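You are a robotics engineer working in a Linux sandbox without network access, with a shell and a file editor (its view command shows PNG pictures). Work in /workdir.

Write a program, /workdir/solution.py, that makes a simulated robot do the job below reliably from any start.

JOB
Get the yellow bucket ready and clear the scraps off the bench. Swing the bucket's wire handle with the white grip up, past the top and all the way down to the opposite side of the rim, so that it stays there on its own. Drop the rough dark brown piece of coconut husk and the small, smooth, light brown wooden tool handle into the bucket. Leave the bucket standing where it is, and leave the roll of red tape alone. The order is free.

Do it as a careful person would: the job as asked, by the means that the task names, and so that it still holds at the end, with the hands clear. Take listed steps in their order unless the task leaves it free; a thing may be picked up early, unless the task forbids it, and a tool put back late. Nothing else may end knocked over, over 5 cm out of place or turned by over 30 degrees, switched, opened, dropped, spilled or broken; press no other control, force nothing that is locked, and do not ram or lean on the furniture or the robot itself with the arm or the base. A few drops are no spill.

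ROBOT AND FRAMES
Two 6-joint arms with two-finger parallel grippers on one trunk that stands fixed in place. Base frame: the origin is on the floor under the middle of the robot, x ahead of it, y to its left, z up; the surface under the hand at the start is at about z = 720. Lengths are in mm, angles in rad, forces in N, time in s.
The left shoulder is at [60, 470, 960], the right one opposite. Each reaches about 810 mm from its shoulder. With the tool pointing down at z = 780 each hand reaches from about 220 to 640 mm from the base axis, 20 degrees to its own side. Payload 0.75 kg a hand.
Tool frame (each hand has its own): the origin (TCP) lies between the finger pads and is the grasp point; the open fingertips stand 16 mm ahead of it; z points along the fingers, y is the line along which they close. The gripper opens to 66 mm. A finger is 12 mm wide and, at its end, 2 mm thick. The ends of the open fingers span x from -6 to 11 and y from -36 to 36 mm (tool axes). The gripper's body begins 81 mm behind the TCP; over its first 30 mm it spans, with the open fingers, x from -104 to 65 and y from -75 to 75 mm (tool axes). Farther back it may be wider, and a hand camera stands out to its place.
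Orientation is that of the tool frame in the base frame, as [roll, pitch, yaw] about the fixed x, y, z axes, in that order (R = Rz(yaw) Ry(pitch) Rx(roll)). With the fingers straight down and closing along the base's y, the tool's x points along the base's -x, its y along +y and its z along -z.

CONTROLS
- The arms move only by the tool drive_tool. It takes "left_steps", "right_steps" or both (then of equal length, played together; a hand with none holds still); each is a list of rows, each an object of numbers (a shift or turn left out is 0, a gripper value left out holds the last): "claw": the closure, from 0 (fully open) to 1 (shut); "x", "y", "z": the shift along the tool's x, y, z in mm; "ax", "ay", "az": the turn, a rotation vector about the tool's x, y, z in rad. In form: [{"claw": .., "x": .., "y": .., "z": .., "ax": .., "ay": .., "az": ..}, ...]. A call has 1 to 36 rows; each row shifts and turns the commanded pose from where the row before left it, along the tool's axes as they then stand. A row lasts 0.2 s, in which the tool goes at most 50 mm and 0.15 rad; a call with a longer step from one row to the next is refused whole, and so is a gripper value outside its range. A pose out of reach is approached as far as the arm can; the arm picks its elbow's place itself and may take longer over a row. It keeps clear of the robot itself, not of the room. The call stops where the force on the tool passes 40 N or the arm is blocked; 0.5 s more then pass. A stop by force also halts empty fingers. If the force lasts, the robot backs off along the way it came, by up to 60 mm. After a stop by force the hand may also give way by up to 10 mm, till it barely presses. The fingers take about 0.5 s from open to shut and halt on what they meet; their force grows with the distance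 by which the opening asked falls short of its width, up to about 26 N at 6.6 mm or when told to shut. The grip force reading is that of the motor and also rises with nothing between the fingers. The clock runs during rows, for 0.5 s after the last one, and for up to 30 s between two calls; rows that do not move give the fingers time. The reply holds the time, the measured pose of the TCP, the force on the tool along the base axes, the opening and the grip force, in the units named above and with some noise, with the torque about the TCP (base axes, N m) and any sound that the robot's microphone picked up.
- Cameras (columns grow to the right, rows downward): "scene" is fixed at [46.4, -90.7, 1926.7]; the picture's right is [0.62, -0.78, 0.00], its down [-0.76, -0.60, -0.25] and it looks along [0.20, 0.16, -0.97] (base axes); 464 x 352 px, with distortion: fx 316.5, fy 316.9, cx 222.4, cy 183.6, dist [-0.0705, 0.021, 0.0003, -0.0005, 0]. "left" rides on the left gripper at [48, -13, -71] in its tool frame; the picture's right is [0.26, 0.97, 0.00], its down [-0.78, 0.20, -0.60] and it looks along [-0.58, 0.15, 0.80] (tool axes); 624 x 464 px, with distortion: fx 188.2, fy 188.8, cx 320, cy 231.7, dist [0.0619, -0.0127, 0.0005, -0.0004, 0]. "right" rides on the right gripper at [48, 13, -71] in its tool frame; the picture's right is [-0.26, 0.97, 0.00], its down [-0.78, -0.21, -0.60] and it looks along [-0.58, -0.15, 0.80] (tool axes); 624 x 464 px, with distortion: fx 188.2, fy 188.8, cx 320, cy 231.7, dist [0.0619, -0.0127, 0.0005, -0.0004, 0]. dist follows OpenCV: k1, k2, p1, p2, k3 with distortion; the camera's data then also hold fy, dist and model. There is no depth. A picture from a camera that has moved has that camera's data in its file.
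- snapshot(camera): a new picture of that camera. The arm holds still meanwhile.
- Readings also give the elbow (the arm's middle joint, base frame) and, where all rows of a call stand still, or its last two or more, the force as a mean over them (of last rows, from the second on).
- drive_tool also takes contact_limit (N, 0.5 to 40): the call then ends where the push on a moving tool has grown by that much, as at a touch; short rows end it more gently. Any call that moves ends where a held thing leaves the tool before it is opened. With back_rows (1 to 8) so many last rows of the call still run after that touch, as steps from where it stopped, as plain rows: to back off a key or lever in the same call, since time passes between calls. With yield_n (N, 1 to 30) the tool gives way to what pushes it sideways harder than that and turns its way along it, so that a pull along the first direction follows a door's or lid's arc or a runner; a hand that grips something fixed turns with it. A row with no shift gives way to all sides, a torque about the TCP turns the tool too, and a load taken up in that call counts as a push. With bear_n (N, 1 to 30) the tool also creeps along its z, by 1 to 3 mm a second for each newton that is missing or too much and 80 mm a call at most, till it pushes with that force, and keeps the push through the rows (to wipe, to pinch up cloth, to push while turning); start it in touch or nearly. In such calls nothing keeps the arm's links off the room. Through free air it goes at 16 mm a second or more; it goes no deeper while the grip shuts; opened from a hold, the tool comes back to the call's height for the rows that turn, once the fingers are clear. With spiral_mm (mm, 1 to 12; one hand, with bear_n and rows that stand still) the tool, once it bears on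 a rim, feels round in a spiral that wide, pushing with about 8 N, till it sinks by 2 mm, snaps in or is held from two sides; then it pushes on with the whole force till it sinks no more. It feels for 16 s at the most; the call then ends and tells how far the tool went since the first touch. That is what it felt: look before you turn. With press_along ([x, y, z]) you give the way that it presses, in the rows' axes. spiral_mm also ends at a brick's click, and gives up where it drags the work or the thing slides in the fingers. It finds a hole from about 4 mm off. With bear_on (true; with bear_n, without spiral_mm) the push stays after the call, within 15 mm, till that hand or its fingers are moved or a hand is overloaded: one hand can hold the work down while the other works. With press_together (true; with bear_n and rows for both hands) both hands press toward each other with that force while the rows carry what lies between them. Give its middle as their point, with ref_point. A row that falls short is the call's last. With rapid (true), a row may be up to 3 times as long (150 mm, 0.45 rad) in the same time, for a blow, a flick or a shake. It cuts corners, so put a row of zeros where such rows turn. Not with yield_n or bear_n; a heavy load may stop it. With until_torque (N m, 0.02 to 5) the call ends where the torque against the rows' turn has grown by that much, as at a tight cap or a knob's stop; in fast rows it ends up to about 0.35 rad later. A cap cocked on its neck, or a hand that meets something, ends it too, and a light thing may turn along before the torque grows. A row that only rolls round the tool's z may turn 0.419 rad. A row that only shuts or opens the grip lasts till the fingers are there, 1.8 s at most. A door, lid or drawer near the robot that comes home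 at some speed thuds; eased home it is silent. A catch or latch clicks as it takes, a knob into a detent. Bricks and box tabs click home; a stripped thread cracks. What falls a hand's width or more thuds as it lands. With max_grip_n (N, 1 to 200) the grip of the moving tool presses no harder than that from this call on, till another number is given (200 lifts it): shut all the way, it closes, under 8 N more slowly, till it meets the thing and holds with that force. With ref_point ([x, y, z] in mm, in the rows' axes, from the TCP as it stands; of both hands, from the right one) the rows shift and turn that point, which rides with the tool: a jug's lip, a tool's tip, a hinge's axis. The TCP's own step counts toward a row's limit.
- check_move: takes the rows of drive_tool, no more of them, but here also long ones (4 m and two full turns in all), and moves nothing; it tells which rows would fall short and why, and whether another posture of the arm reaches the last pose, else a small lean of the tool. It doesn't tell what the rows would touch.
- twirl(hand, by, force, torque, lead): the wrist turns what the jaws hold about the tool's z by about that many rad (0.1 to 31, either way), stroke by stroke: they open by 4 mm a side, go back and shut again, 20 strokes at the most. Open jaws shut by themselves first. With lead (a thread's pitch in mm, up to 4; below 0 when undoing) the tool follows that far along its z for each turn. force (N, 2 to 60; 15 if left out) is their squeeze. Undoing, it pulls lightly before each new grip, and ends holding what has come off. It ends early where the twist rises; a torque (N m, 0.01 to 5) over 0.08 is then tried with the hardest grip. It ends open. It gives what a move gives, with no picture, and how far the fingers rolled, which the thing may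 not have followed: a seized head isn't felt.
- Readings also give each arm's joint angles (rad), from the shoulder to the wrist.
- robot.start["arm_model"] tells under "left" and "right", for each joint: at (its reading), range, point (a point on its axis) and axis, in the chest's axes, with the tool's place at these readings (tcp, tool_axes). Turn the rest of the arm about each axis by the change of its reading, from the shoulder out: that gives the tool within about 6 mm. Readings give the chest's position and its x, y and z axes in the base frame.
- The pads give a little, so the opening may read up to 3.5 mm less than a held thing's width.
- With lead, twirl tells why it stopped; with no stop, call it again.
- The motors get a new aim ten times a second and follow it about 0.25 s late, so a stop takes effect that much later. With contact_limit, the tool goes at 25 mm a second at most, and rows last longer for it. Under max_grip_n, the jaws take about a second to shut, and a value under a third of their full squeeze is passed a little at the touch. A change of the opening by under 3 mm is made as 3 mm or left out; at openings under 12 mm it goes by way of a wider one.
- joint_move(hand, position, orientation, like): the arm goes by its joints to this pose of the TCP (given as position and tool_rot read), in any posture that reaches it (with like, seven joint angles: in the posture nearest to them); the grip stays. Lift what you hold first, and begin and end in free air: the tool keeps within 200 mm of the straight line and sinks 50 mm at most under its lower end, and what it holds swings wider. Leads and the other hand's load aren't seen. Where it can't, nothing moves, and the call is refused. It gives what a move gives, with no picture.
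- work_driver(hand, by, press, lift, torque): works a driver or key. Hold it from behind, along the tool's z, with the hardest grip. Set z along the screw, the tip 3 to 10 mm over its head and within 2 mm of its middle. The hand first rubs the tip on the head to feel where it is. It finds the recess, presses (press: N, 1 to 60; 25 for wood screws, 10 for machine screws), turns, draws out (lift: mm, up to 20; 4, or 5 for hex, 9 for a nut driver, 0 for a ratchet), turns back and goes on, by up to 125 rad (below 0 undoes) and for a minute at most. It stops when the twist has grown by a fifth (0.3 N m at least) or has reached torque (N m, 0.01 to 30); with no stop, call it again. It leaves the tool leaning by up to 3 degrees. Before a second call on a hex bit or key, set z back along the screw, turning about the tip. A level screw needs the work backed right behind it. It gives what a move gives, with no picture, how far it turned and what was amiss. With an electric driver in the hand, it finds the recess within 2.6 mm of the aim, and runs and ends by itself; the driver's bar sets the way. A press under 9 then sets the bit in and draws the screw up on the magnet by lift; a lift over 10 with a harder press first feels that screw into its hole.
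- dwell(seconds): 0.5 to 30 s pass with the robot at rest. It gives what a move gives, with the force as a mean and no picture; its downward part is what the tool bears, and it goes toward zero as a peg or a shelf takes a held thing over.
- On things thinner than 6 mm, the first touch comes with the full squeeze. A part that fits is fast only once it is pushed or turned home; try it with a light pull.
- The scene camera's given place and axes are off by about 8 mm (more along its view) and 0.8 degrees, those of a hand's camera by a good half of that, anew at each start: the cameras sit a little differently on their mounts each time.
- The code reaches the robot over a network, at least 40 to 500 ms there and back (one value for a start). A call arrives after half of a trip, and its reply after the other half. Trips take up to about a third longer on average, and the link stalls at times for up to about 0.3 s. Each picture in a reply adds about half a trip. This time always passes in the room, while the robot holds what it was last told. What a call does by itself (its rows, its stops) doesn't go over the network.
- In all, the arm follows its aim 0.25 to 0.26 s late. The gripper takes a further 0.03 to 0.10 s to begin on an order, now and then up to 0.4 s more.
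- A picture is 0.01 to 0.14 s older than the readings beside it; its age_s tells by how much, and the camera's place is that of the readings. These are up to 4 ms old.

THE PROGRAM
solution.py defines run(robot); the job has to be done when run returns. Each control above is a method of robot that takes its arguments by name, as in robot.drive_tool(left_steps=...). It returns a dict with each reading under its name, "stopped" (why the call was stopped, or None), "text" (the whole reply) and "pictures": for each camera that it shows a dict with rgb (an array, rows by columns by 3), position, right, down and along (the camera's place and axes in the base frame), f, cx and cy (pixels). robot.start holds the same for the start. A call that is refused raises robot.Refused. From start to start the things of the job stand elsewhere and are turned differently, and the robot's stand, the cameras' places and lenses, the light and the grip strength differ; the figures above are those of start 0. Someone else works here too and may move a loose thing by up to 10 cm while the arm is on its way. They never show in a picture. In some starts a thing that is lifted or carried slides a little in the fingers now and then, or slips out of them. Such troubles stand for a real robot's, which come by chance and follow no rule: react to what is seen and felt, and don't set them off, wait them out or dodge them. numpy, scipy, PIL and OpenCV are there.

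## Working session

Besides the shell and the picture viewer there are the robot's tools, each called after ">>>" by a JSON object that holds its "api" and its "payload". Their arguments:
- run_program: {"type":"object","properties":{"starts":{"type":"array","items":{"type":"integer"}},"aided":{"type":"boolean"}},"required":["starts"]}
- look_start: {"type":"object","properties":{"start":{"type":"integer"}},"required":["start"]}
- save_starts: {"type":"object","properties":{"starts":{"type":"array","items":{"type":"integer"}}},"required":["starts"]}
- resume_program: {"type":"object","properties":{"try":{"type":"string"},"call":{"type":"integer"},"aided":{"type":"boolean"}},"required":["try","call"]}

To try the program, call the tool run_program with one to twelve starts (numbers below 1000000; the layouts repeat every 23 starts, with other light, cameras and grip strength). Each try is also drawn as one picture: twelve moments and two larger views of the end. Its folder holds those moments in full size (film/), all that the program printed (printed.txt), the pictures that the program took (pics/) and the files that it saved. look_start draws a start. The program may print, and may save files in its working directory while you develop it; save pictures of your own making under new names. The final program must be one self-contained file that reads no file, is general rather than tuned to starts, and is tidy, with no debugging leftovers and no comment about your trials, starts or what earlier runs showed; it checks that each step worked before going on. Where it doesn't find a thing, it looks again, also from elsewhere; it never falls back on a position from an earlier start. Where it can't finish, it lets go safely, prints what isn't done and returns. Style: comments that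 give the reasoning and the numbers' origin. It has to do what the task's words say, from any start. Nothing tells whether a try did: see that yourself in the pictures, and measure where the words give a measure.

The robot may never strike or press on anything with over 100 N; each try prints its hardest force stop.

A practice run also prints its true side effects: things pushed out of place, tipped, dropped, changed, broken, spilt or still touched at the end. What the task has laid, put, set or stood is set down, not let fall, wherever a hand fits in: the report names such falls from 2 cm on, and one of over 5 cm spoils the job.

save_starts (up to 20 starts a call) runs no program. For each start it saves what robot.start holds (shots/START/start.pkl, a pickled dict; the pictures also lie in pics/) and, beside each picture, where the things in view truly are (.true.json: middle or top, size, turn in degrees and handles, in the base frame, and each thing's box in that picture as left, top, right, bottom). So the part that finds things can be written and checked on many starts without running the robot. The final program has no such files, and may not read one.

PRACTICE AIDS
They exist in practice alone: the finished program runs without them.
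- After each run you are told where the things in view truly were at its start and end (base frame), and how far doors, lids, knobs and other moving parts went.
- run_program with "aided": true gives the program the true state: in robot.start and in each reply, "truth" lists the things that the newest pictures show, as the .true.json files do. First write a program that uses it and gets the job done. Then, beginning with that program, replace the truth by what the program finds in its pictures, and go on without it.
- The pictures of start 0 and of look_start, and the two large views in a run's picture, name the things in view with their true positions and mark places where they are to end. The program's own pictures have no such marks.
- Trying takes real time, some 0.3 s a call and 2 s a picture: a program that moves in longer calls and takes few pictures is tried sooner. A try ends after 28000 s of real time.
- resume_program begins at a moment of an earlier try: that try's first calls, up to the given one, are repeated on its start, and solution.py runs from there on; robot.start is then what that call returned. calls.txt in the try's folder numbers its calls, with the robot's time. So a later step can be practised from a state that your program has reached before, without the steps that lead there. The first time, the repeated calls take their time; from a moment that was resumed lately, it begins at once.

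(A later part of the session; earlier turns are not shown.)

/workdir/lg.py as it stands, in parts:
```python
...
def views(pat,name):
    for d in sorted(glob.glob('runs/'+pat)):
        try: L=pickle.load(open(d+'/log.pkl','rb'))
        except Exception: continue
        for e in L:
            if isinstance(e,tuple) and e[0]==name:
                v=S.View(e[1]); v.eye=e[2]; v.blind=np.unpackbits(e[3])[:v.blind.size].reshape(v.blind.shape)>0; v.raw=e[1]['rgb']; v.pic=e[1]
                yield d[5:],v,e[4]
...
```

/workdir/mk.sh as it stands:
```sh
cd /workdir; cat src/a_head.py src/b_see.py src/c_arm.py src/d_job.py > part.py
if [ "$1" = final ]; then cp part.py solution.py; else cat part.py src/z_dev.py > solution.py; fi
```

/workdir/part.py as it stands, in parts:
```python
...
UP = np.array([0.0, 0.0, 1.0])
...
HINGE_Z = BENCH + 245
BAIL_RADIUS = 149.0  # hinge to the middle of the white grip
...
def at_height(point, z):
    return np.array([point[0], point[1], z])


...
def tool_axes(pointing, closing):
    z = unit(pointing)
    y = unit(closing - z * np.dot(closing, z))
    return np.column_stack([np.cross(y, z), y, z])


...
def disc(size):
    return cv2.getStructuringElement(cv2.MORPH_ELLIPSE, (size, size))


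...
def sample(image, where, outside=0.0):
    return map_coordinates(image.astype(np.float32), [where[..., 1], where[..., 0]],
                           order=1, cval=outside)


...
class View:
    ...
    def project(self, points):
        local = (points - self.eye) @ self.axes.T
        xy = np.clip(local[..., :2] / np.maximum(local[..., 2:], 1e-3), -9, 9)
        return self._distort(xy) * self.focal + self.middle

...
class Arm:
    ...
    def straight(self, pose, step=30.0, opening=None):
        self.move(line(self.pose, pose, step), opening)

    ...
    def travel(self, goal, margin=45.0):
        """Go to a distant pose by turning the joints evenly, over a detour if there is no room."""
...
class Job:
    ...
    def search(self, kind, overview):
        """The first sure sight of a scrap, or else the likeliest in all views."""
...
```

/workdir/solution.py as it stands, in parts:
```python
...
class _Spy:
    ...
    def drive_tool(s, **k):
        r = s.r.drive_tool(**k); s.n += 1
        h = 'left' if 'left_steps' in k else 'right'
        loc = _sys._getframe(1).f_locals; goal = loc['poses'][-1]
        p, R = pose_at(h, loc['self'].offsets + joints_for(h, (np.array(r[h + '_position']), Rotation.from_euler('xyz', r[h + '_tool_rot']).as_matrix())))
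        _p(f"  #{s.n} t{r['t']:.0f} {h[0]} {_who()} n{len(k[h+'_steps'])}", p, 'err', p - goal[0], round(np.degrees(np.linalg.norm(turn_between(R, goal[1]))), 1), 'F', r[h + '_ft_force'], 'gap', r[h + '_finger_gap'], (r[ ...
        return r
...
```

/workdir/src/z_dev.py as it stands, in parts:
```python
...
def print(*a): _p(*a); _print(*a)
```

>>> {"api": "run_program", "payload": {"starts": [15,13,6], "aided": true}}

```text
start 15: the program ran to its end; ended at 246 s after 163 calls; force stops 0; side effects: none; picture: runs/011_start15/film.png
truly, at the start (base frame, mm): bucket handle middle [260.0, -38.0, 958.0], turned to 93.0 degrees (shut 93.0, open -93.0); piece of coconut husk middle [252.0, -281.0, 748.0], turned -86.0 degrees; bucket middle [392.0, -38.0, 852.0], turned -90.0 degrees; loose wooden handle middle [343.0, 145.0, 732.0], turned -90.0 degrees
truly, at the end (base frame, mm): bucket handle middle [517.0, -39.0, 958.0], turned to -93.0 degrees (shut 93.0, open -93.0); piece of coconut husk middle [377.0, -57.0, 737.0], turned 29.0 degrees; bucket middle [384.0, -38.0, 852.0], turned -90.0 degrees; loose wooden handle middle [429.0, 20.0, 736.0], turned 129.0 degrees; insulating tape middle [272.0, -438.0, 729.0], turned -90.0 degrees
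truly, parts that move: bucket handle turns from 93 (shut) to -93 (open) degrees: 93 at the start, -93 to 93 on the way, -93 at the end
Setback in swinging the handle over: the handle doesn't lie on the far side
All done.

start 13: the program ran to its end; ended at 252 s after 188 calls; force stops 0; side effects: none; picture: runs/011_start13/film.png
truly, at the start (base frame, mm): bucket handle middle [310.0, -38.0, 958.0], turned to 93.0 degrees (shut 93.0, open -93.0); piece of coconut husk middle [430.0, -255.0, 748.0], turned 3.0 degrees; bucket middle [442.0, -37.0, 852.0], turned -90.0 degrees; loose wooden handle middle [392.0, 145.0, 732.0], turned -90.0 degrees; insulating tape middle [322.0, -437.0, 729.0], turned -90.0 degrees
truly, at the end (base frame, mm): bucket handle middle [574.0, -38.0, 958.0], turned to -93.0 degrees (shut 93.0, open -93.0); piece of coconut husk middle [464.0, -51.0, 752.0], turned -5.0 degrees; bucket middle [441.0, -38.0, 852.0], turned -90.0 degrees; loose wooden handle middle [433.0, -20.0, 736.0], turned 162.0 degrees; insulating tape middle [322.0, -437.0, 729.0], turned -90.0 degrees
truly, parts that move: bucket handle turns from 93 (shut) to -93 (open) degrees: 93 at the start, -93 to 93 on the way, -93 at the end; tool drawer slides from 0 (shut) to 260 (open) mm: 0 at the start, 0 to 0 on the way, 0 at the end
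All done.

start 6: the program ran to its end; ended at 311 s after 211 calls; force stops 1, the hardest at 58 N; side effects: none; picture: runs/011_start6/film.png
truly, at the start (base frame, mm): bucket handle middle [260.0, 12.0, 958.0], turned to 93.0 degrees (shut 93.0, open -93.0); piece of coconut husk middle [414.0, -198.0, 748.0], turned 41.0 degrees; bucket middle [393.0, 12.0, 852.0], turned -90.0 degrees; loose wooden handle middle [343.0, 195.0, 732.0], turned -90.0 degrees
truly, at the end (base frame, mm): bucket handle middle [522.0, 13.0, 958.0], turned to -93.0 degrees (shut 93.0, open -93.0); piece of coconut husk middle [353.0, 34.0, 737.0], turned 39.0 degrees; bucket middle [389.0, 13.0, 852.0], turned -90.0 degrees; loose wooden handle middle [388.0, -36.0, 736.0], turned 8.0 degrees; insulating tape middle [272.0, -388.0, 729.0], turned -90.0 degrees
truly, parts that move: bucket handle turns from 93 (shut) to -93 (open) degrees: 93 at the start, -93 to 93 on the way, -93 at the end; tape drawer slides from 0 (shut) to 260 (open) mm: 0 at the start, 0 to 0 on the way, 0 at the end; tool drawer slides from 0 (shut) to 260 (open) mm: 0 at the start, 0 to 0 on the way, 0 at the end
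Setback in dropping the wooden tool handle into the bucket: stopped in row 1 (left hand): the force on the tool passed its limit at 58 N (the readings are from after the stop); the commanded pose is now the measured one
All done.
```

```bash
cd /workdir && cat > sw.py <<'E'
import sys,re,glob
for d in sorted(glob.glob('runs/'+sys.argv[1]+'/dev.txt')):
    print(d)
    L=open(d).read().split('\n')
    for i,l in enumerate(L):
        if 'fit_offsets' in l or 'find_grip' in l: print(l[:230])
        if re.search(r'(<hook|<swing_handle|swing_handle<)',l):
            s=L[i+1]; m=re.search(r"handle', ([-\d.]+).*None, \[([-\d.]+), ([-\d.]+)",s)
            t=re.sub(r' t\d+ . \S+','',l); t=re.sub(r' F .*gap',' ',t)
            print(' '.join(t.split()), m.groups() if m else '')
E
python sw.py 011_start15; grep -n -B22 -A12 "Setback" runs/011_start6/dev.txt | cut -c1-200; grep fit_off runs/01[01]*/dev.txt
```

```text
runs/011_start15/dev.txt
 > fit_offsets ([([ 1.4, -0.1, -0.3, -4. , 1.2, -1. ]), ([ 1.4, 0.1, -0.2, -4.1, 0.4, -5. ])], ([389.8, -40.3, 985. ]), [(0.6), (0.4), (0.3), (0.5), (0.7), (0.5), (0.3), (0.4)]) 1.2s
 > find_grip [248.7 -38. 961.2] 0.0s
 > find_grip [248.2 -38.1 961.3] 0.0s
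#37 n3 [211.1 -52.2 982.4] err [ 0.1 1. -0.2] 0.3 65.9 ('93.0', '392.0', '-38.0')
#39 n5 [241.2 -52.1 979.2] err [0.4 0.6 1. ] 0.6 65.9 ('93.0', '392.0', '-38.0')
#41 n5 [ 243.2 -53.1 1004.3] err [ 0.4 -0.4 -2.5] 0.3 65.9 ('85.2', '393.0', '-38.0')
#43 n5 [ 243.5 -53.7 1032.3] err [ 0.1 -1.1 -1. ] 0.3 65.9 ('74.5', '393.0', '-38.0')
#45 n5 [ 254.1 -52. 1055.7] err [-0.1 0.4 1. ] 0.2 65.9 ('64.4', '393.0', '-38.0')
#47 n6 [ 275.5 -52.3 1075.3] err [-1.4 -0.2 -0.4] 0.4 65.9 ('54.9', '393.0', '-38.0')
#49 n5 [ 300. -49.9 1089.4] err [-0.8 1.7 2.2] 0.5 65.9 ('45.6', '393.0', '-38.0')
#51 n1 [ 300.8 -49.9 1090.3] err [0.8 0. 0.9] 0.4 20.0 
#52 n1 [ 300.8 -49.9 1090.5] err [0.1 0. 0.2] 0.1 38.1 
#53 n2 [ 313.4 -51.3 1092.1] err [0.3 0.2 5.9] 1.1 37.7 
#54 n1 [ 313.7 -50.5 1086.7] err [0.6 0.9 0.5] 0.3 37.7 ('38.1', '391.0', '-38.0')
#56 n3 [ 330.6 -52.2 1096.5] err [ 0.4 -1.1 -0.6] 0.3 37.7 ('29.9', '391.0', '-38.0')
#58 n3 [ 349.6 -53. 1104.1] err [ 1. -2.2 -1.4] 0.6 37.7 ('21.5', '391.0', '-38.0')
#60 n3 [ 370.4 -51. 1109.3] err [ 2.3 -0.5 -2. ] 0.4 37.7 ('12.8', '391.0', '-38.0')
#62 n3 [ 389.4 -51.2 1112.6] err [ 2.2 -1.1 -1.1] 0.2 37.7 ('4.6', '391.0', '-38.0')
#64 n2 [ 405.8 -51.1 1112.1] err [ 2.5 -1.5 -0.2] 0.3 37.7 ('-2.1', '391.0', '-38.0')
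#66 n2 [ 422.8 -48.8 1109.8] err [ 3.7 -0.4 0.9] 0.8 37.7 ('-10.9', '391.0', '-38.0')
#68 n2 [ 437.5 -49.1 1096.9] err [ 3.1 -1.6 -6.1] 0.9 37.7 
#69 n1 [ 436.3 -48. 1099.6] err [ 1.9 -0.5 -3.4] 0.3 37.7 ('-22.8', '391.0', '-38.0')
#71 n2 [ 450.5 -46.7 1102.9] err [-0.2 -0.2 6.4] 0.9 37.7 
#72 n1 [ 451.6 -47.2 1094.2] err [ 0.8 -0.7 -2.3] 0.2 38.1 ('-33.9', '384.0', '-38.0')
#74 n3 [ 467.6 -47.7 1086.5] err [-0.8 -1.2 -2.5] 0.5 37.7 ('-42.6', '384.0', '-38.0')
#76 n3 [ 484.2 -45.3 1080. ] err [-0.6 1.7 1.2] 0.2 37.7 ('-93.0', '384.0', '-38.0')
#78 n3 [ 500.8 -46.2 1064.1] err [ 1.5 0.6 -1.7] 0.4 37.7 ('-93.0', '384.0', '-38.0')
#80 n3 [ 513.1 -44.5 1047.3] err [ 1. 1.8 -2. ] 0.4 37.7 ('-93.0', '384.0', '-38.0')
#82 n1 [ 513.5 -44.6 1046.3] err [ 0.4 -0.1 -1. ] 0.1 65.9 
#83 n5 [ 506.7 -72. 1111.8] err [ 0.2 -0.5 -1. ] 0.3 65.9 
220- > find_tape [ 263.7 -385.1 740. ] 0.0s
221- > find_scraps [(([336.1, 192.2, 732.5]), 90, 25, (1.5), True)] 0.0s
222- > plan_grasp ('left', ([336. , 197.3, 735.2]), ([ 0. , -4.1, -9.1]), ([-10. , -0.1, 0. ]), 66.0) 0.1s
223-  #165 t232 l travel<look_from n17 [337.2 247.6 848.6] err [1.5 1.6 3.8] 1.1 F [2.7, -2.0, 6.5] gap 65.9  
224-  #166 t233 l look<look_from n1 [337.3 247.3 847.3] err [ 0.1 -0.3 -1.3] 0.2 F [4.0, 0.0, 4.7] gap 65.9  
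225-  #167 snap left [('t handle', -93.0, [522.0, 13.0, 958.0]), ('bucket', None, [389.0, 13.0, 852.0])]
226- > find_tape None 0.0s
227- > find_scraps [(([339. , 191.3, 732.5]), 90, 25, (1.0), True)] 0.0s
228- > plan_grasp ('left', ([339. , 196.3, 735.2]), ([-0. , -4.1, -9.1]), ([-10., 0., 0.]), 66.0) 0.0s
229-  #168 t235 l travel<look_from n3 [339.8 219.7 784.8] err [ 0.7  1.  -0.6] 0.6 F [-8.0, 7.0, 5.5] gap 65.9  
230-  #169 t236 l look<look_from n1 [340.4 219.2 784.2] err [ 0.6 -0.5 -0.6] 0.1 F [-9.4, 6.3, 5.2] gap 65.9  
231-  #170 snap left [('t handle', -93.0, [522.0, 13.0, 958.0]), ('bucket', None, [389.0, 13.0, 852.0])]
232- > find_tape None 0.0s
233- > find_scraps [(([339.1, 192.1, 732.5]), 90, 25, (1.0), True)] 0.0s
234- > plan_grasp ('left', ([339.2, 197.1, 735.2]), ([-0. , -4.1, -9.1]), ([-10. , 0.1, -0. ]), 66.0) 0.1s
235-  #171 t238 l settle<take n1 [340.8 215.8 777.7] err [ 1.5 -0.5 -0.4] 0.4 F [-7.8, 7.1, 5.9] gap 65.9  
236-  #172 t239 l take<clear n5 [341.6 204.8 752.5] err [ 2.4 -0.5 -0.9] 0.5 F [-6.3, 6.4, 6.8] gap 65.9  
237-  #173 t240 l take<clear n3 [341.9 200.  739.7] err [ 2.7  0.5 -0.9] 0.4 F [-6.7, 7.8, 10.0] gap 65.9  
238-  #174 t242 l take<clear n2 [343.1 198.8 739.7] err [3.9 1.6 4.5] 1.0 F [-13.6, 20.2, 30.4] gap 65.9  
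239-  #175 t242 l fingers<take n1 [345.3 197.6 740.1] err [ 2.2 -1.2  0.4] 0.4 F [5.2, -3.3, -1.2] gap 62.0 stopped in row 1 (left hand): the force on the tool passed its limit a 
240-  #176 t244 l fingers<release n1 [345.4 197.3 740.2] err [ 0.1 -0.3  0.1] 0.4 F [7.1, -4.3, -1.1] gap 65.5  
241-  #177 t245 l clear<attempt n4 [337.5 246.6 848.7] err [-2.1  0.6  3.9] 0.4 F [9.2, -6.3, -6.4] gap 65.9  
242:Setback in dropping the wooden tool handle into the bucket: stopped in row 1 (left hand): the force on the tool passed its limit at 58 N (the readings are from after the stop); the commanded pose 
243-  #178 t250 l travel<park n19 [ 295.8  472.3 1142.1] err [-4.2  2.3  2.1] 1.2 F [-0.1, -0.1, -8.9] gap 65.9  
244-  #179 snap scene [('t handle', -93.0, [522.0, 13.0, 958.0]), ('bucket', None, [389.0, 13.0, 852.0])]
245- > find_bucket [383.4 11.8 985. ] 0.1s
246- > find_tape [ 263.6 -385.1 740. ] 0.0s
247- > find_scraps [(([337.1, 193.7, 732.5]), 89, 25, (1.5), True)] 0.1s
248- > plan_grasp ('left', ([337.2, 198.7, 735.2]), ([-0.1, -4.1, -9.1]), ([-10. , 0.1, 0. ]), 66.0) 0.1s
249-  #180 t255 l travel<look_from n19 [335.6 247.6 851.6] err [-2.2  0.1  6.7] 0.6 F [3.3, -0.4, 6.7] gap 65.9  
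250-  #181 t256 l look<look_from n1 [335.2 247.4 851. ] err [-0.4 -0.2 -0.6] 0.2 F [3.0, 1.4, 7.2] gap 65.9  
251-  #182 snap left [('t handle', -93.0, [522.0, 13.0, 958.0]), ('bucket', None, [389.0, 13.0, 852.0])]
252- > find_tape None 0.0s
253- > find_scraps [(([340.4, 191.3, 732.5]), 90, 25, (0.8), True)] 0.0s
254- > plan_grasp ('left', ([340.4, 196.4, 735.2]), ([-0. , -4.1, -9.1]), ([-10., 0., -0.]), 66.0) 0.0s
runs/010_start15/dev.txt: > fit_offsets ([([ 1.4, -0.1, -0.3, -4. , 1.2, -1. ]), ([ 1.4, 0.2, -0.2, -4.1, 0.5, -5.1])], ([389.6, -41. , 985. ]), [(0.6), (0.4), (0.3), (0.5), (0.7), (0.5), (0.3), (0.3)]) 1.4s
runs/010_start9/dev.txt: > fit_offsets ([([-0.5, -0.3, -0.4, -1.4, -3.6, 0.3]), ([-0.4, -0.3, -0.4, -1.5, 0.2, -2.8])], ([401. , 4.8, 985. ]), [(0.7), (0.5), (0.3), (1.8), (1.1), (0.5), (0.2), (0.3)]) 1.7s
runs/011_start13/dev.txt: > fit_offsets ([([ 1.1, -0.2, -0.2, -2.4, 0.4, 0.9]), ([-2.3, -0.5, -0.2, 5. , 0.5, -3.9])], ([446.9, -38.6, 985. ]), [(0.4), (0.6), (0.4), (2.8), (1.3), (0.6), (0.6), (1.7)]) 1.5s
runs/011_start15/dev.txt: > fit_offsets ([([ 1.4, -0.1, -0.3, -4. , 1.2, -1. ]), ([ 1.4, 0.1, -0.2, -4.1, 0.4, -5. ])], ([389.8, -40.3, 985. ]), [(0.6), (0.4), (0.3), (0.5), (0.7), (0.5), (0.3), (0.4)]) 1.2s
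runs/011_start6/dev.txt: > fit_offsets ([([ 0.1, -0.2, -0.5, -0.4, 1.9, -1. ]), ([-0. , -0.4, -0.1, -0.7, 1.7, -3.6])], ([388.5, 10.9, 985. ]), [(0.8), (0.4), (0.4), (1.1), (0.3), (0.5), (0.3), (0.5)]) 1.1s
```

```bash
cd /workdir && grep -n -A14 "#182 snap" runs/011_start6/dev.txt | tail -3 | cut -c1-200; grep "take" runs/011_start6/dev.txt runs/011_start13/dev.txt runs/010_start9/dev.txt runs/011_start15/dev.txt -h | cut -c1-150
cat part.py > solution.py; cat >> solution.py <<'E'

def run(robot):
    np.set_printoptions(precision=1, suppress=True)
    job = Job(robot); arm = job.arms['left']
    axes = tool_axes([0,-4.1,-9.1], np.array([-1.,0,0]))
    arm.travel((np.array([340,300,790.]), axes))
    arm.straight((np.array([340,290,760.]), axes), step=6)
    f = open('dev.txt','w'); cmd=0
    def go(dz, **k):
        r = robot.drive_tool(left_steps=[dict(z=dz, **k)])
        print(dz, k, r['left_position'], r['left_ft_force'], r['left_finger_gap'], (r['stopped'] or '')[:90], file=f, flush=True)
        return r
    for i in range(30):
        r = go(2)
        if r['left_ft_force'][2] > 22 or r['stopped']: break
    go(0); go(0)
    go(-2);go(-2)
    go(0, claw=0.6); go(0, claw=0)
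    for i in range(12): go(-2)
E
```

```text
263-  #188 t263 l take<clear n3 [341.7 196.4 740.1] err [ 1.2 -2.5 -0.5] 0.4 F [-7.4, 7.0, 7.5] gap 65.9  
264-  #189 t264 l take<clear n2 [342.9 195.6 739.5] err [ 2.4 -0.9  4.3] 0.3 F [-13.4, 15.9, 22.0] gap 64.7  
265-  #190 t265 l fingers<take n1 [344.2 193.5 739.8] err [ 1.3 -2.1  0.3] 0.4 F [-6.4, 8.3, 16.7] gap 23.0  
  #106 t141 r settle<take n1 [ 415.8 -205.9  801.9] err [-1.1  0.7 -1.3] 0.4 F [-11.4, -6.2, 5.4] gap 65.9  
  #107 t142 r take<clear n5 [ 417.4 -196.3  779. ] err [-0.8  3.1  1.9] 0.3 F [-8.9, -7.3, 5.0] gap 65.9  
  #108 t144 r take<clear n4 [ 418.2 -195.2  762.2] err [-0.6  0.5 -1.5] 0.1 F [-10.3, -8.4, 5.1] gap 65.9  
  #109 t145 r take<clear n2 [ 417.  -191.5  756.4] err [-2.   2.7 -1.5] 0.3 F [-10.7, -6.8, 5.6] gap 65.9  
  #110 t146 r fingers<take n1 [ 417.2 -191.4  756. ] err [ 0.2  0.1 -0.4] 0.1 F [-11.0, -8.5, 5.6] gap 35.1  
  #111 t147 r take<clear n1 [ 418.1 -190.7  753.6] err [-1.1  2.7 -1.6] 0.6 F [-1.8, 0.0, 5.7] gap 35.1  
  #112 t148 r fingers<take n1 [ 418.2 -190.7  753.4] err [ 0.1  0.  -0.2] 0.2 F [-5.9, -3.2, 5.1] gap 23.8  
  #113 t150 r take<clear n9 [ 412.9 -227.9  869.6] err [-0.6 -2.  -3.8] 0.4 F [-1.5, 0.4, -9.6] gap 23.8  
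  #171 t238 l settle<take n1 [340.8 215.8 777.7] err [ 1.5 -0.5 -0.4] 0.4 F [-7.8, 7.1, 5.9] gap 65.9  
  #172 t239 l take<clear n5 [341.6 204.8 752.5] err [ 2.4 -0.5 -0.9] 0.5 F [-6.3, 6.4, 6.8] gap 65.9  
  #173 t240 l take<clear n3 [341.9 200.  739.7] err [ 2.7  0.5 -0.9] 0.4 F [-6.7, 7.8, 10.0] gap 65.9  
  #174 t242 l take<clear n2 [343.1 198.8 739.7] err [3.9 1.6 4.5] 1.0 F [-13.6, 20.2, 30.4] gap 65.9  
  #175 t242 l fingers<take n1 [345.3 197.6 740.1] err [ 2.2 -1.2  0.4] 0.4 F [5.2, -3.3, -1.2] gap 62.0 stopped in row 1 (left hand): the force on the
  #186 t260 l settle<take n1 [342.3 214.3 778.1] err [ 1.4 -1.3 -0. ] 0.3 F [-7.7, 5.7, 6.3] gap 65.9  
  #187 t262 l take<clear n5 [341.8 201.5 752.2] err [ 1.1 -3.1 -1.3] 0.5 F [-5.7, 5.1, 7.3] gap 65.9  
  #188 t263 l take<clear n3 [341.7 196.4 740.1] err [ 1.2 -2.5 -0.5] 0.4 F [-7.4, 7.0, 7.5] gap 65.9  
  #189 t264 l take<clear n2 [342.9 195.6 739.5] err [ 2.4 -0.9  4.3] 0.3 F [-13.4, 15.9, 22.0] gap 64.7  
  #190 t265 l fingers<take n1 [344.2 193.5 739.8] err [ 1.3 -2.1  0.3] 0.4 F [-6.4, 8.3, 16.7] gap 23.0  
  #191 t268 l take<clear n8 [340.3 244.1 839.3] err [-1.1 -1.2 -5.5] 0.1 F [9.7, -6.9, -8.1] gap 23.0  
  #98 t118 r settle<take n1 [ 457.3 -259.4  795. ] err [-1.4  0.6 -2.1] 0.5 F [-4.9, -2.5, 4.6] gap 65.7  
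  #99 t119 r take<clear n5 [ 445.8 -254.1  771.3] err [-1.7  2.1 -1.4] 0.2 F [3.9, 0.2, 4.9] gap 65.7  
  #100 t120 r take<clear n3 [ 440.4 -252.3  759.1] err [-1.3  1.9 -1.1] 0.3 F [3.7, 1.0, 5.6] gap 65.7  
  #101 t122 r take<clear n2 [ 438.3 -253.1  753.7] err [-0.9  0.3 -1. ] 0.4 F [2.0, 1.3, 4.7] gap 65.7  
  #102 t122 r fingers<take n1 [ 438.4 -253.3  751.9] err [ 0.1 -0.2 -1.8] 0.3 F [4.6, 3.4, 3.9] gap 34.7  
  #103 t123 r take<clear n1 [ 437.4 -252.7  751.8] err [-0.6  0.3 -0.3] 0.2 F [-2.2, -2.0, 3.7] gap 34.7  
  #104 t124 r fingers<take n1 [ 437.1 -252.   751.9] err [-0.4  0.7  0.1] 0.1 F [0.9, 0.9, 2.5] gap 24.3  
  #105 t127 r take<clear n9 [ 484.8 -270.6  854.1] err [-3.9 -0.2 -8.6] 1.0 F [-4.9, -0.6, -6.4] gap 24.3  
  #164 t210 l settle<take n1 [394.8 169.5 776.8] err [ 0.6 -0.1 -1.3] 0.6 F [3.0, 0.1, 6.1] gap 66.1  
  #165 t212 l take<clear n5 [394.4 158.3 751.8] err [ 0.1 -0.3 -1.6] 0.4 F [-7.5, 8.2, 5.8] gap 66.1  
  #166 t213 l take<clear n3 [394.7 152.8 738.6] err [ 0.4 -0.1 -2.1] 0.4 F [-7.9, 6.9, 7.1] gap 66.1  
  #167 t214 l take<clear n2 [396.8 151.5 738.5] err [2.5 1.  3.3] 0.5 F [-13.0, 14.5, 18.0] gap 66.1  
  #168 t215 l fingers<take n1 [396.6 147.9 738.4] err [-0.3 -3.6 -0.1] 0.2 F [-8.0, 7.8, 14.8] gap 22.9  
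  #169 t217 l take<clear n8 [390.  198.7 836.1] err [-4.  -0.6 -8.7] 0.5 F [11.1, -8.2, -8.8] gap 22.9  
  #77 t144 r settle<take n1 [ 328.5 -221.1  802.5] err [-0.4  0.5 -1.3] 0.5 F [-7.3, -7.8, 4.7] gap 65.9  
  #78 t145 r take<clear n5 [ 326.8 -216.4  775.6] err [ 0.1  0.9 -1.6] 0.2 F [3.1, 1.5, 6.6] gap 65.9  
  #79 t147 r take<clear n3 [ 324.3 -215.1  761.2] err [-1.3  0.1 -2.2] 0.3 F [-2.0, -3.0, 5.6] gap 65.9  
  #80 t148 r take<clear n1 [ 325.3 -213.3  756.2] err [ 0.2  1.  -1.3] 0.4 F [-5.3, -4.8, 6.4] gap 65.9  
  #81 t149 r fingers<take n1 [ 326.7 -211.6  756.4] err [1.4 1.6 0.2] 0.7 F [-1.0, -1.2, 3.2] gap 34.9  
  #82 t150 r take<clear n1 [ 326.9 -212.   754.5] err [ 1.9  1.9 -0.3] 0.5 F [-1.3, -0.4, 4.7] gap 34.9  
  #83 t152 r fingers<take n1 [ 326.6 -212.4  754. ] err [-0.3 -0.4 -0.5] 0.2 F [-3.5, -1.6, 4.9] gap 23.8  
  #84 t155 r take<clear n9 [ 333.4 -232.6  872.2] err [-1.2  0.3 -3.5] 0.3 F [0.5, 0.4, -9.7] gap 23.8  
  #142 t254 l settle<take n1 [354.1 212.2 776.6] err [ 0.8  0.3 -1.5] 0.3 F [-9.2, 6.4, 6.3] gap 65.9  
  #143 t256 l take<clear n5 [354.6 199.  752.3] err [ 1.5 -1.9 -1.2] 0.4 F [-7.9, 6.5, 7.4] gap 65.9  
  #144 t258 l take<clear n3 [354.3 193.1 739.9] err [ 1.3 -2.1 -0.8] 0.4 F [-7.5, 6.4, 8.1] gap 65.9  
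  #145 t259 l take<clear n2 [354.9 193.3 739.2] err [1.9 0.5 4.1] 0.4 F [-18.1, 16.1, 26.0] gap 65.9  
  #146 t260 l fingers<take n1 [357.2 189.9 739.2] err [ 2.3 -3.4  0. ] 1.1 F [-8.5, 6.5, 16.0] gap 23.0  
  #147 t263 l take<clear n8 [354.8 241.9 838.1] err [ 1.   0.4 -6.7] 0.6 F [12.0, -7.0, -8.5] gap 23.0  
  #100 t143 r settle<take n1 [ 265.  -297.8  798.4] err [-1.9  0.7 -3.2] 0.4 F [3.5, 0.4, 7.0] gap 65.9  
  #101 t144 r settle<take n1 [ 265.5 -298.8  798.2] err [-1.4 -0.3 -3.4] 0.3 F [4.9, 3.7, -10.3] gap 65.9  
  #102 t145 r settle<take n1 [ 264.6 -299.1  800.7] err [-2.3 -0.6 -0.9] 0.5 F [-1.2, -1.6, -11.3] gap 65.9  
  #103 t146 r take<clear n5 [ 257.5 -292.   777.5] err [0.  1.5 0.7] 0.5 F [4.7, 0.7, 7.2] gap 48.8  
  #104 t148 r take<clear n3 [ 251.9 -289.2  765.2] err [-0.7  1.8  1.3] 0.6 F [6.5, 1.6, 6.6] gap 48.8  
  #105 t149 r take<clear n2 [ 249.8 -290.   757.3] err [-0.7 -0.2 -1.1] 0.4 F [5.8, 0.9, 6.7] gap 48.8  
  #106 t150 r fingers<take n1 [ 249.8 -290.1  756.8] err [-0.  -0.  -0.5] 0.2 F [5.7, 1.6, 7.8] gap 34.8  
  #107 t151 r take<clear n1 [ 248.  -288.6  754.3] err [-1.6  0.8 -1.7] 0.2 F [5.3, 1.1, 7.3] gap 34.8  
  #108 t152 r fingers<take n1 [ 247.9 -288.6  754.1] err [-0.1  0.  -0.2] 0.0 F [8.9, 3.0, 6.3] gap 25.5  
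  #109 t154 r take<clear n9 [ 287.7 -314.4  867.1] err [-4.6 -2.6 -1.6] 0.7 F [-1.6, 1.6, -10.8] gap 25.2  
  #137 t200 l settle<take n1 [340.1 168.1 774.7] err [-1.1 -0.4 -3.4] 0.8 F [-8.3, 8.9, 6.6] gap 65.9  
  #138 t201 l settle<take n1 [341.  168.4 774.1] err [-0.3 -0.1 -4.1] 0.5 F [8.2, -8.6, -8.6] gap 65.9  
  #139 t202 l settle<take n1 [341.3 169.7 775.7] err [-0.   1.2 -2.5] 0.4 F [10.1, -8.6, -9.8] gap 65.9  
  #140 t204 l take<clear n5 [344.3 156.  756.2] err [ 3.  -1.5  2.8] 0.8 F [-8.5, 8.0, 8.0] gap 65.9  
  #141 t206 l take<clear n4 [341.6 150.9 740.7] err [ 0.3 -1.  -0. ] 0.4 F [-7.8, 8.4, 7.9] gap 65.9  
  #142 t207 l take<clear n2 [342.1 148.1 736.7] err [ 0.8 -1.4  1.5] 0.5 F [-11.2, 12.2, 12.8] gap 65.9  
  #143 t208 l fingers<take n1 [341.9 146.6 736.6] err [-0.1 -1.5 -0.1] 0.5 F [-6.6, 7.8, 10.6] gap 22.9  
  #144 t210 l take<clear n8 [339.2 197.7 843. ] err [-2.  -0.6 -1.8] 0.5 F [9.8, -8.8, -7.5] gap 22.9  
```

>>> {"api": "run_program", "payload": {"starts": [6,13], "aided": true}}

```text
start 6: the program ran to its end; ended at 38 s after 37 calls; force stops 0; side effects: none; picture: runs/012_start6/film.png
truly, at the start (base frame, mm): bucket handle middle [260.0, 12.0, 958.0], turned to 93.0 degrees (shut 93.0, open -93.0); piece of coconut husk middle [414.0, -198.0, 748.0], turned 41.0 degrees; bucket middle [393.0, 12.0, 852.0], turned -90.0 degrees; loose wooden handle middle [343.0, 195.0, 732.0], turned -90.0 degrees
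truly, at the end (base frame, mm): bucket handle middle [260.0, 12.0, 958.0], turned to 93.0 degrees (shut 93.0, open -93.0); piece of coconut husk middle [414.0, -198.0, 748.0], turned 41.0 degrees; bucket middle [393.0, 12.0, 852.0], turned -90.0 degrees; loose wooden handle middle [404.0, 205.0, 732.0], turned -91.0 degrees; tape drawer middle [303.0, 81.0, 606.0], slid to 0.0 (shut 0.0, open 260.0)
truly, parts that move: bucket handle turns from 93 (shut) to -93 (open) degrees: 93 at the start, 93 to 93 on the way, 93 at the end; tape drawer slides from 0 (shut) to 260 (open) mm: 0 at the start, 0 to 0 on the way, 0 at the end

start 13: the program ran to its end; ended at 36 s after 36 calls; force stops 0; side effects: none; picture: runs/012_start13/film.png
truly, at the start (base frame, mm): bucket handle middle [310.0, -38.0, 958.0], turned to 93.0 degrees (shut 93.0, open -93.0); piece of coconut husk middle [430.0, -255.0, 748.0], turned 3.0 degrees; bucket middle [442.0, -37.0, 852.0], turned -90.0 degrees; loose wooden handle middle [392.0, 145.0, 732.0], turned -90.0 degrees; insulating tape middle [322.0, -437.0, 729.0], turned -90.0 degrees
truly, at the end (base frame, mm): bucket handle middle [310.0, -38.0, 958.0], turned to 93.0 degrees (shut 93.0, open -93.0); piece of coconut husk middle [430.0, -255.0, 748.0], turned 3.0 degrees; bucket middle [442.0, -37.0, 852.0], turned -90.0 degrees; loose wooden handle middle [392.0, 145.0, 732.0], turned -90.0 degrees; insulating tape middle [322.0, -437.0, 729.0], turned -90.0 degrees
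truly, parts that move: bucket handle turns from 93 (shut) to -93 (open) degrees: 93 at the start, 93 to 93 on the way, 93 at the end
```

```bash
cd /workdir && cat runs/012_start*/dev.txt; sh mk.sh
```

```text
2 {} [340.2, 288.4, 757.2] [-7.6, 3.5, 7.4] 66.1 
2 {} [339.8, 287.4, 755.6] [-8.2, 4.4, 7.8] 66.1 
2 {} [340.7, 287.2, 754.0] [-8.9, 4.6, 8.1] 66.1 
2 {} [340.3, 285.8, 752.5] [-7.8, 4.0, 7.1] 66.1 
2 {} [340.3, 285.1, 749.8] [-7.2, 4.6, 7.2] 66.1 
2 {} [340.1, 284.4, 748.1] [-7.9, 4.8, 8.0] 66.1 
2 {} [341.0, 284.0, 746.3] [-7.3, 4.4, 7.2] 66.1 
2 {} [340.8, 283.1, 744.7] [-7.7, 5.0, 8.0] 66.1 
2 {} [340.5, 282.3, 743.2] [-7.4, 4.3, 7.5] 66.1 
2 {} [340.1, 281.2, 741.8] [-7.9, 4.0, 9.4] 66.1 
2 {} [340.8, 280.9, 739.7] [-7.5, 4.6, 8.0] 66.1 
2 {} [339.9, 280.0, 737.8] [-7.6, 5.4, 8.1] 66.1 
2 {} [340.7, 278.6, 736.1] [-7.0, 3.8, 8.5] 66.1 
2 {} [341.0, 278.0, 734.6] [-9.5, 6.5, 11.8] 65.5 
2 {} [341.3, 277.9, 734.5] [-11.5, 9.5, 18.4] 65.2 
2 {} [341.7, 277.7, 734.5] [-12.6, 12.1, 22.9] 66.1 
0 {} [341.7, 277.7, 734.4] [-12.4, 12.7, 23.6] 66.1 
0 {} [341.7, 277.7, 734.4] [-12.7, 12.8, 23.6] 66.1 
-2 {} [341.7, 277.7, 734.4] [-12.0, 9.5, 19.1] 66.1 
-2 {} [341.6, 277.9, 734.4] [-9.1, 5.2, 10.9] 66.1 
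0 {'claw': 0.6} [341.6, 277.5, 734.4] [-6.3, 4.4, 9.6] 26.5 
0 {'claw': 0} [340.8, 277.1, 734.5] [0.6, -0.5, 1.1] 65.7 
-2 {} [340.7, 277.3, 734.4] [-6.0, 1.0, 4.4] 65.9 
-2 {} [340.7, 277.4, 734.4] [-4.5, -1.7, 1.3] 66.1 
-2 {} [340.7, 278.2, 734.5] [0.1, -2.2, -3.2] 66.1 
-2 {} [340.3, 278.9, 734.7] [2.8, -4.8, -7.3] 66.1 
-2 {} [339.6, 280.2, 734.9] [5.2, -5.0, -9.4] 66.1 
-2 {} [339.4, 281.1, 735.1] [6.2, -4.8, -11.6] 66.1 
-2 {} [340.0, 283.0, 736.4] [9.9, -5.1, -12.5] 66.1 
-2 {} [340.2, 283.7, 738.0] [8.4, -3.9, -13.6] 66.1 
-2 {} [339.3, 284.5, 739.5] [8.3, -5.0, -10.9] 66.1 
-2 {} [339.7, 286.0, 742.3] [9.3, -5.1, -11.9] 66.1 
-2 {} [339.9, 286.3, 744.0] [8.3, -4.5, -13.3] 66.1 
-2 {} [339.3, 286.9, 745.6] [8.8, -5.4, -12.3] 66.1 
2 {} [341.8, 288.9, 759.6] [-8.9, 3.9, 6.4] 65.9 
2 {} [341.8, 288.2, 758.0] [-8.3, 4.9, 7.1] 65.9 
2 {} [342.0, 288.0, 755.7] [-8.4, 4.8, 8.0] 65.9 
2 {} [342.4, 287.2, 753.6] [-6.0, 3.9, 6.3] 65.9 
2 {} [341.6, 286.9, 751.0] [-7.7, 4.8, 7.3] 65.9 
2 {} [341.7, 285.6, 749.3] [-6.6, 4.3, 6.8] 65.9 
2 {} [341.5, 284.9, 748.2] [-8.4, 4.0, 8.1] 65.9 
2 {} [341.8, 283.8, 746.7] [-7.8, 5.3, 7.5] 65.9 
2 {} [341.7, 282.8, 745.0] [-7.8, 4.1, 8.4] 65.9 
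2 {} [342.0, 282.0, 742.8] [-7.4, 4.4, 7.7] 65.9 
2 {} [342.7, 281.7, 741.5] [-7.0, 4.6, 7.9] 65.9 
2 {} [342.4, 281.1, 739.8] [-6.8, 4.2, 6.8] 65.9 
2 {} [342.7, 280.3, 737.8] [-6.7, 4.3, 7.7] 65.9 
2 {} [342.3, 279.6, 736.1] [-7.1, 4.1, 8.2] 65.9 
2 {} [342.7, 278.7, 735.1] [-8.5, 6.6, 12.1] 65.5 
2 {} [343.2, 278.4, 735.0] [-12.4, 12.2, 19.8] 64.7 
2 {} [343.9, 278.6, 734.9] [-14.7, 13.9, 27.0] 64.0 
0 {} [343.9, 278.6, 734.9] [-14.4, 13.5, 27.3] 64.0 
0 {} [343.9, 278.6, 734.9] [-14.4, 13.5, 26.4] 64.0 
-2 {} [343.9, 278.7, 734.9] [-12.4, 10.8, 21.1] 64.4 
-2 {} [343.6, 278.9, 734.9] [-9.8, 8.7, 14.4] 64.7 
0 {'claw': 0.6} [344.7, 278.1, 734.6] [-5.2, 3.9, 8.4] 26.9 
0 {'claw': 0} [341.5, 278.1, 735.3] [-8.6, 4.0, 8.4] 64.4 
-2 {} [341.5, 278.0, 735.3] [-11.2, 6.1, 12.9] 64.7 
-2 {} [341.2, 278.2, 735.4] [-6.9, 2.4, 5.6] 65.1 
-2 {} [340.8, 278.3, 735.3] [-3.8, -2.5, -0.9] 65.5 
-2 {} [340.6, 278.9, 735.6] [-0.3, -3.7, -6.3] 65.9 
-2 {} [340.6, 279.9, 735.7] [3.0, -4.7, -7.7] 65.5 
-2 {} [340.9, 282.1, 736.0] [6.9, -5.4, -9.6] 65.5 
-2 {} [341.3, 283.2, 737.0] [7.4, -4.5, -11.3] 65.9 
-2 {} [341.9, 283.2, 738.8] [7.3, -4.8, -12.2] 65.9 
-2 {} [342.2, 284.1, 741.3] [8.6, -5.6, -11.2] 65.9 
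-2 {} [342.2, 284.8, 742.4] [7.7, -5.0, -10.8] 65.9 
-2 {} [341.7, 286.1, 745.0] [8.2, -4.5, -11.7] 65.9 
-2 {} [342.1, 286.7, 746.3] [8.0, -4.5, -12.0] 65.9 
```

```bash
cd /workdir && cat lg.py util.py && cat > t8.py <<'E'
import sys
from lg import *
from part import *
import util
ims=[]
for run,view,args in views(sys.argv[1],'sees_wire_down'):
    bucket,side=args
    wall = cv2.morphologyEx(view.yellowness, cv2.MORPH_CLOSE, disc(11))
    wire = (view.yellowness < 0.55 * wall) & (wall > 0.35) & ~view.blind
    lug = np.cross(UP, side) * np.sign(np.cross(UP, side) @ (view.eye - bucket))
    turns = np.radians(np.arange(16, 46, 2))[:, None]
    im=view.raw.copy(); sc=[]
    for s in (side,-side):
        path = at_height(bucket, HINGE_Z) + BAIL_RADIUS * (np.cos(turns) * lug + np.sin(turns) * s)
        band = path + np.arange(-16, 7, 2)[:, None, None] * UP
        sc.append(round(float(sample(wire, view.project(band)).max(0).mean()),2))
        for p in view.project(band[[0,-1]]).reshape(-1,2): im[int(p[1]),int(p[0])]=(255,0,0)
    c=view.project(at_height(bucket,HINGE_Z)+140*lug).astype(int)
    a=im[max(c[1]-70,0):c[1]+50,c[0]-120:c[0]+120]; im[wire]=(0,0,255); b=im[max(c[1]-70,0):c[1]+50,c[0]-120:c[0]+120]
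    print(run,sc)
    ims.append(np.hstack([cv2.resize(x,(600,300)) for x in (a,b)]))
cv2.imwrite('pics/z.png',np.vstack(ims[:4])[...,::-1])
E
python t8.py '01[01]*'
```

```text
from util import *
import glob, part as S
np.set_printoptions(precision=1,suppress=True,linewidth=200)
def views(pat,name):
    for d in sorted(glob.glob('runs/'+pat)):
        try: L=pickle.load(open(d+'/log.pkl','rb'))
        except Exception: continue
        for e in L:
            if isinstance(e,tuple) and e[0]==name:
                v=S.View(e[1]); v.eye=e[2]; v.blind=np.unpackbits(e[3])[:v.blind.size].reshape(v.blind.shape)>0; v.raw=e[1]['rgb']; v.pic=e[1]
                yield d[5:],v,e[4]
def lab(im,t,size=(416,310)):
    im=cv2.resize(im,size,interpolation=cv2.INTER_AREA).copy(); cv2.putText(im,t,(3,im.shape[0]-8),0,.5,(0,255,0),1); return im
import pickle,json,numpy as np,cv2
def load(s):
    d=pickle.load(open(f'/workdir/shots/{s}/start.pkl','rb'))
    th={}
    for c in ['scene','left','right']:
        for t in json.load(open(f'/workdir/shots/{s}/pics/000_{c}.true.json'))['things']:
            th.setdefault(t['name'],dict(t)).setdefault('boxes',{})[c]=t.get('box')
    return d,th
def crop(im,box,m=12,size=460):
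    l,t,r,b=box; c=((l+r)/2,(t+b)/2); h=max(r-l,b-t)/2+m; s=size/2/h
    M=np.array([[s,0,size/2-s*c[0]],[0,s,size/2-s*c[1]]])
    return cv2.warpAffine(im,M,(size,size),flags=cv2.INTER_CUBIC)
def sheet(ims,n,path):
    ims=list(ims)
    while len(ims)%n: ims.append(np.zeros_like(ims[0]))
    m=np.vstack([np.hstack(ims[i:i+n]) for i in range(0,len(ims),n)])
    cv2.imwrite(path,m[...,::-1] if m.ndim==3 else m)
def proj(p,P,pos=None,C=None):
    C=np.array([p['right'],p['down'],p['along']]) if C is None else C
    X=(np.asarray(P,float)-(p['position'] if pos is None else pos))@C.T
    x=X[...,0]/X[...,2];y=X[...,1]/X[...,2];r=x*x+y*y;k1,k2,p1,p2,k3=p['dist'];g=1+k1*r+k2*r*r
    return np.stack([p['cx']+p['f']*(x*g+2*p1*x*y+p2*(r+2*x*x)),p['cy']+p['fy']*(y*g+p1*(r+2*y*y)+2*p2*x*y)],-1)
def top(p,c,z,half,res):
    a=np.arange(half,-half,-res);X,Y=np.meshgrid(a,a,indexing='ij')
    uv=proj(p,np.stack([X+c[0],Y+c[1],0*X+z],-1)).astype(np.float32)
    return cv2.remap(p['rgb'],uv[...,0],uv[...,1],cv2.INTER_CUBIC)
def rays(p,uv,C=None):
    C=np.array([p['right'],p['down'],p['along']]) if C is None else C
    K=np.array([[p['f'],0,p['cx']],[0,p['fy'],p['cy']],[0,0,1]])
    n=cv2.undistortPointsIter(np.asarray(uv,float).reshape(-1,1,2),K,np.asarray(p['dist'],float),None,None,(3,30,1e-4))[:,0]
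    d=np.c_[n,np.ones(len(n))]@C
    return d/np.linalg.norm(d,axis=1,keepdims=True)
010_start15 [0.34, 0.0]
010_start15 [0.49, 0.0]
010_start9 [0.33, 0.0]
011_start13 [0.54, 0.07]
011_start15 [0.55, 0.0]
011_start15 [0.56, 0.0]
011_start6 [0.8, 0.0]
```

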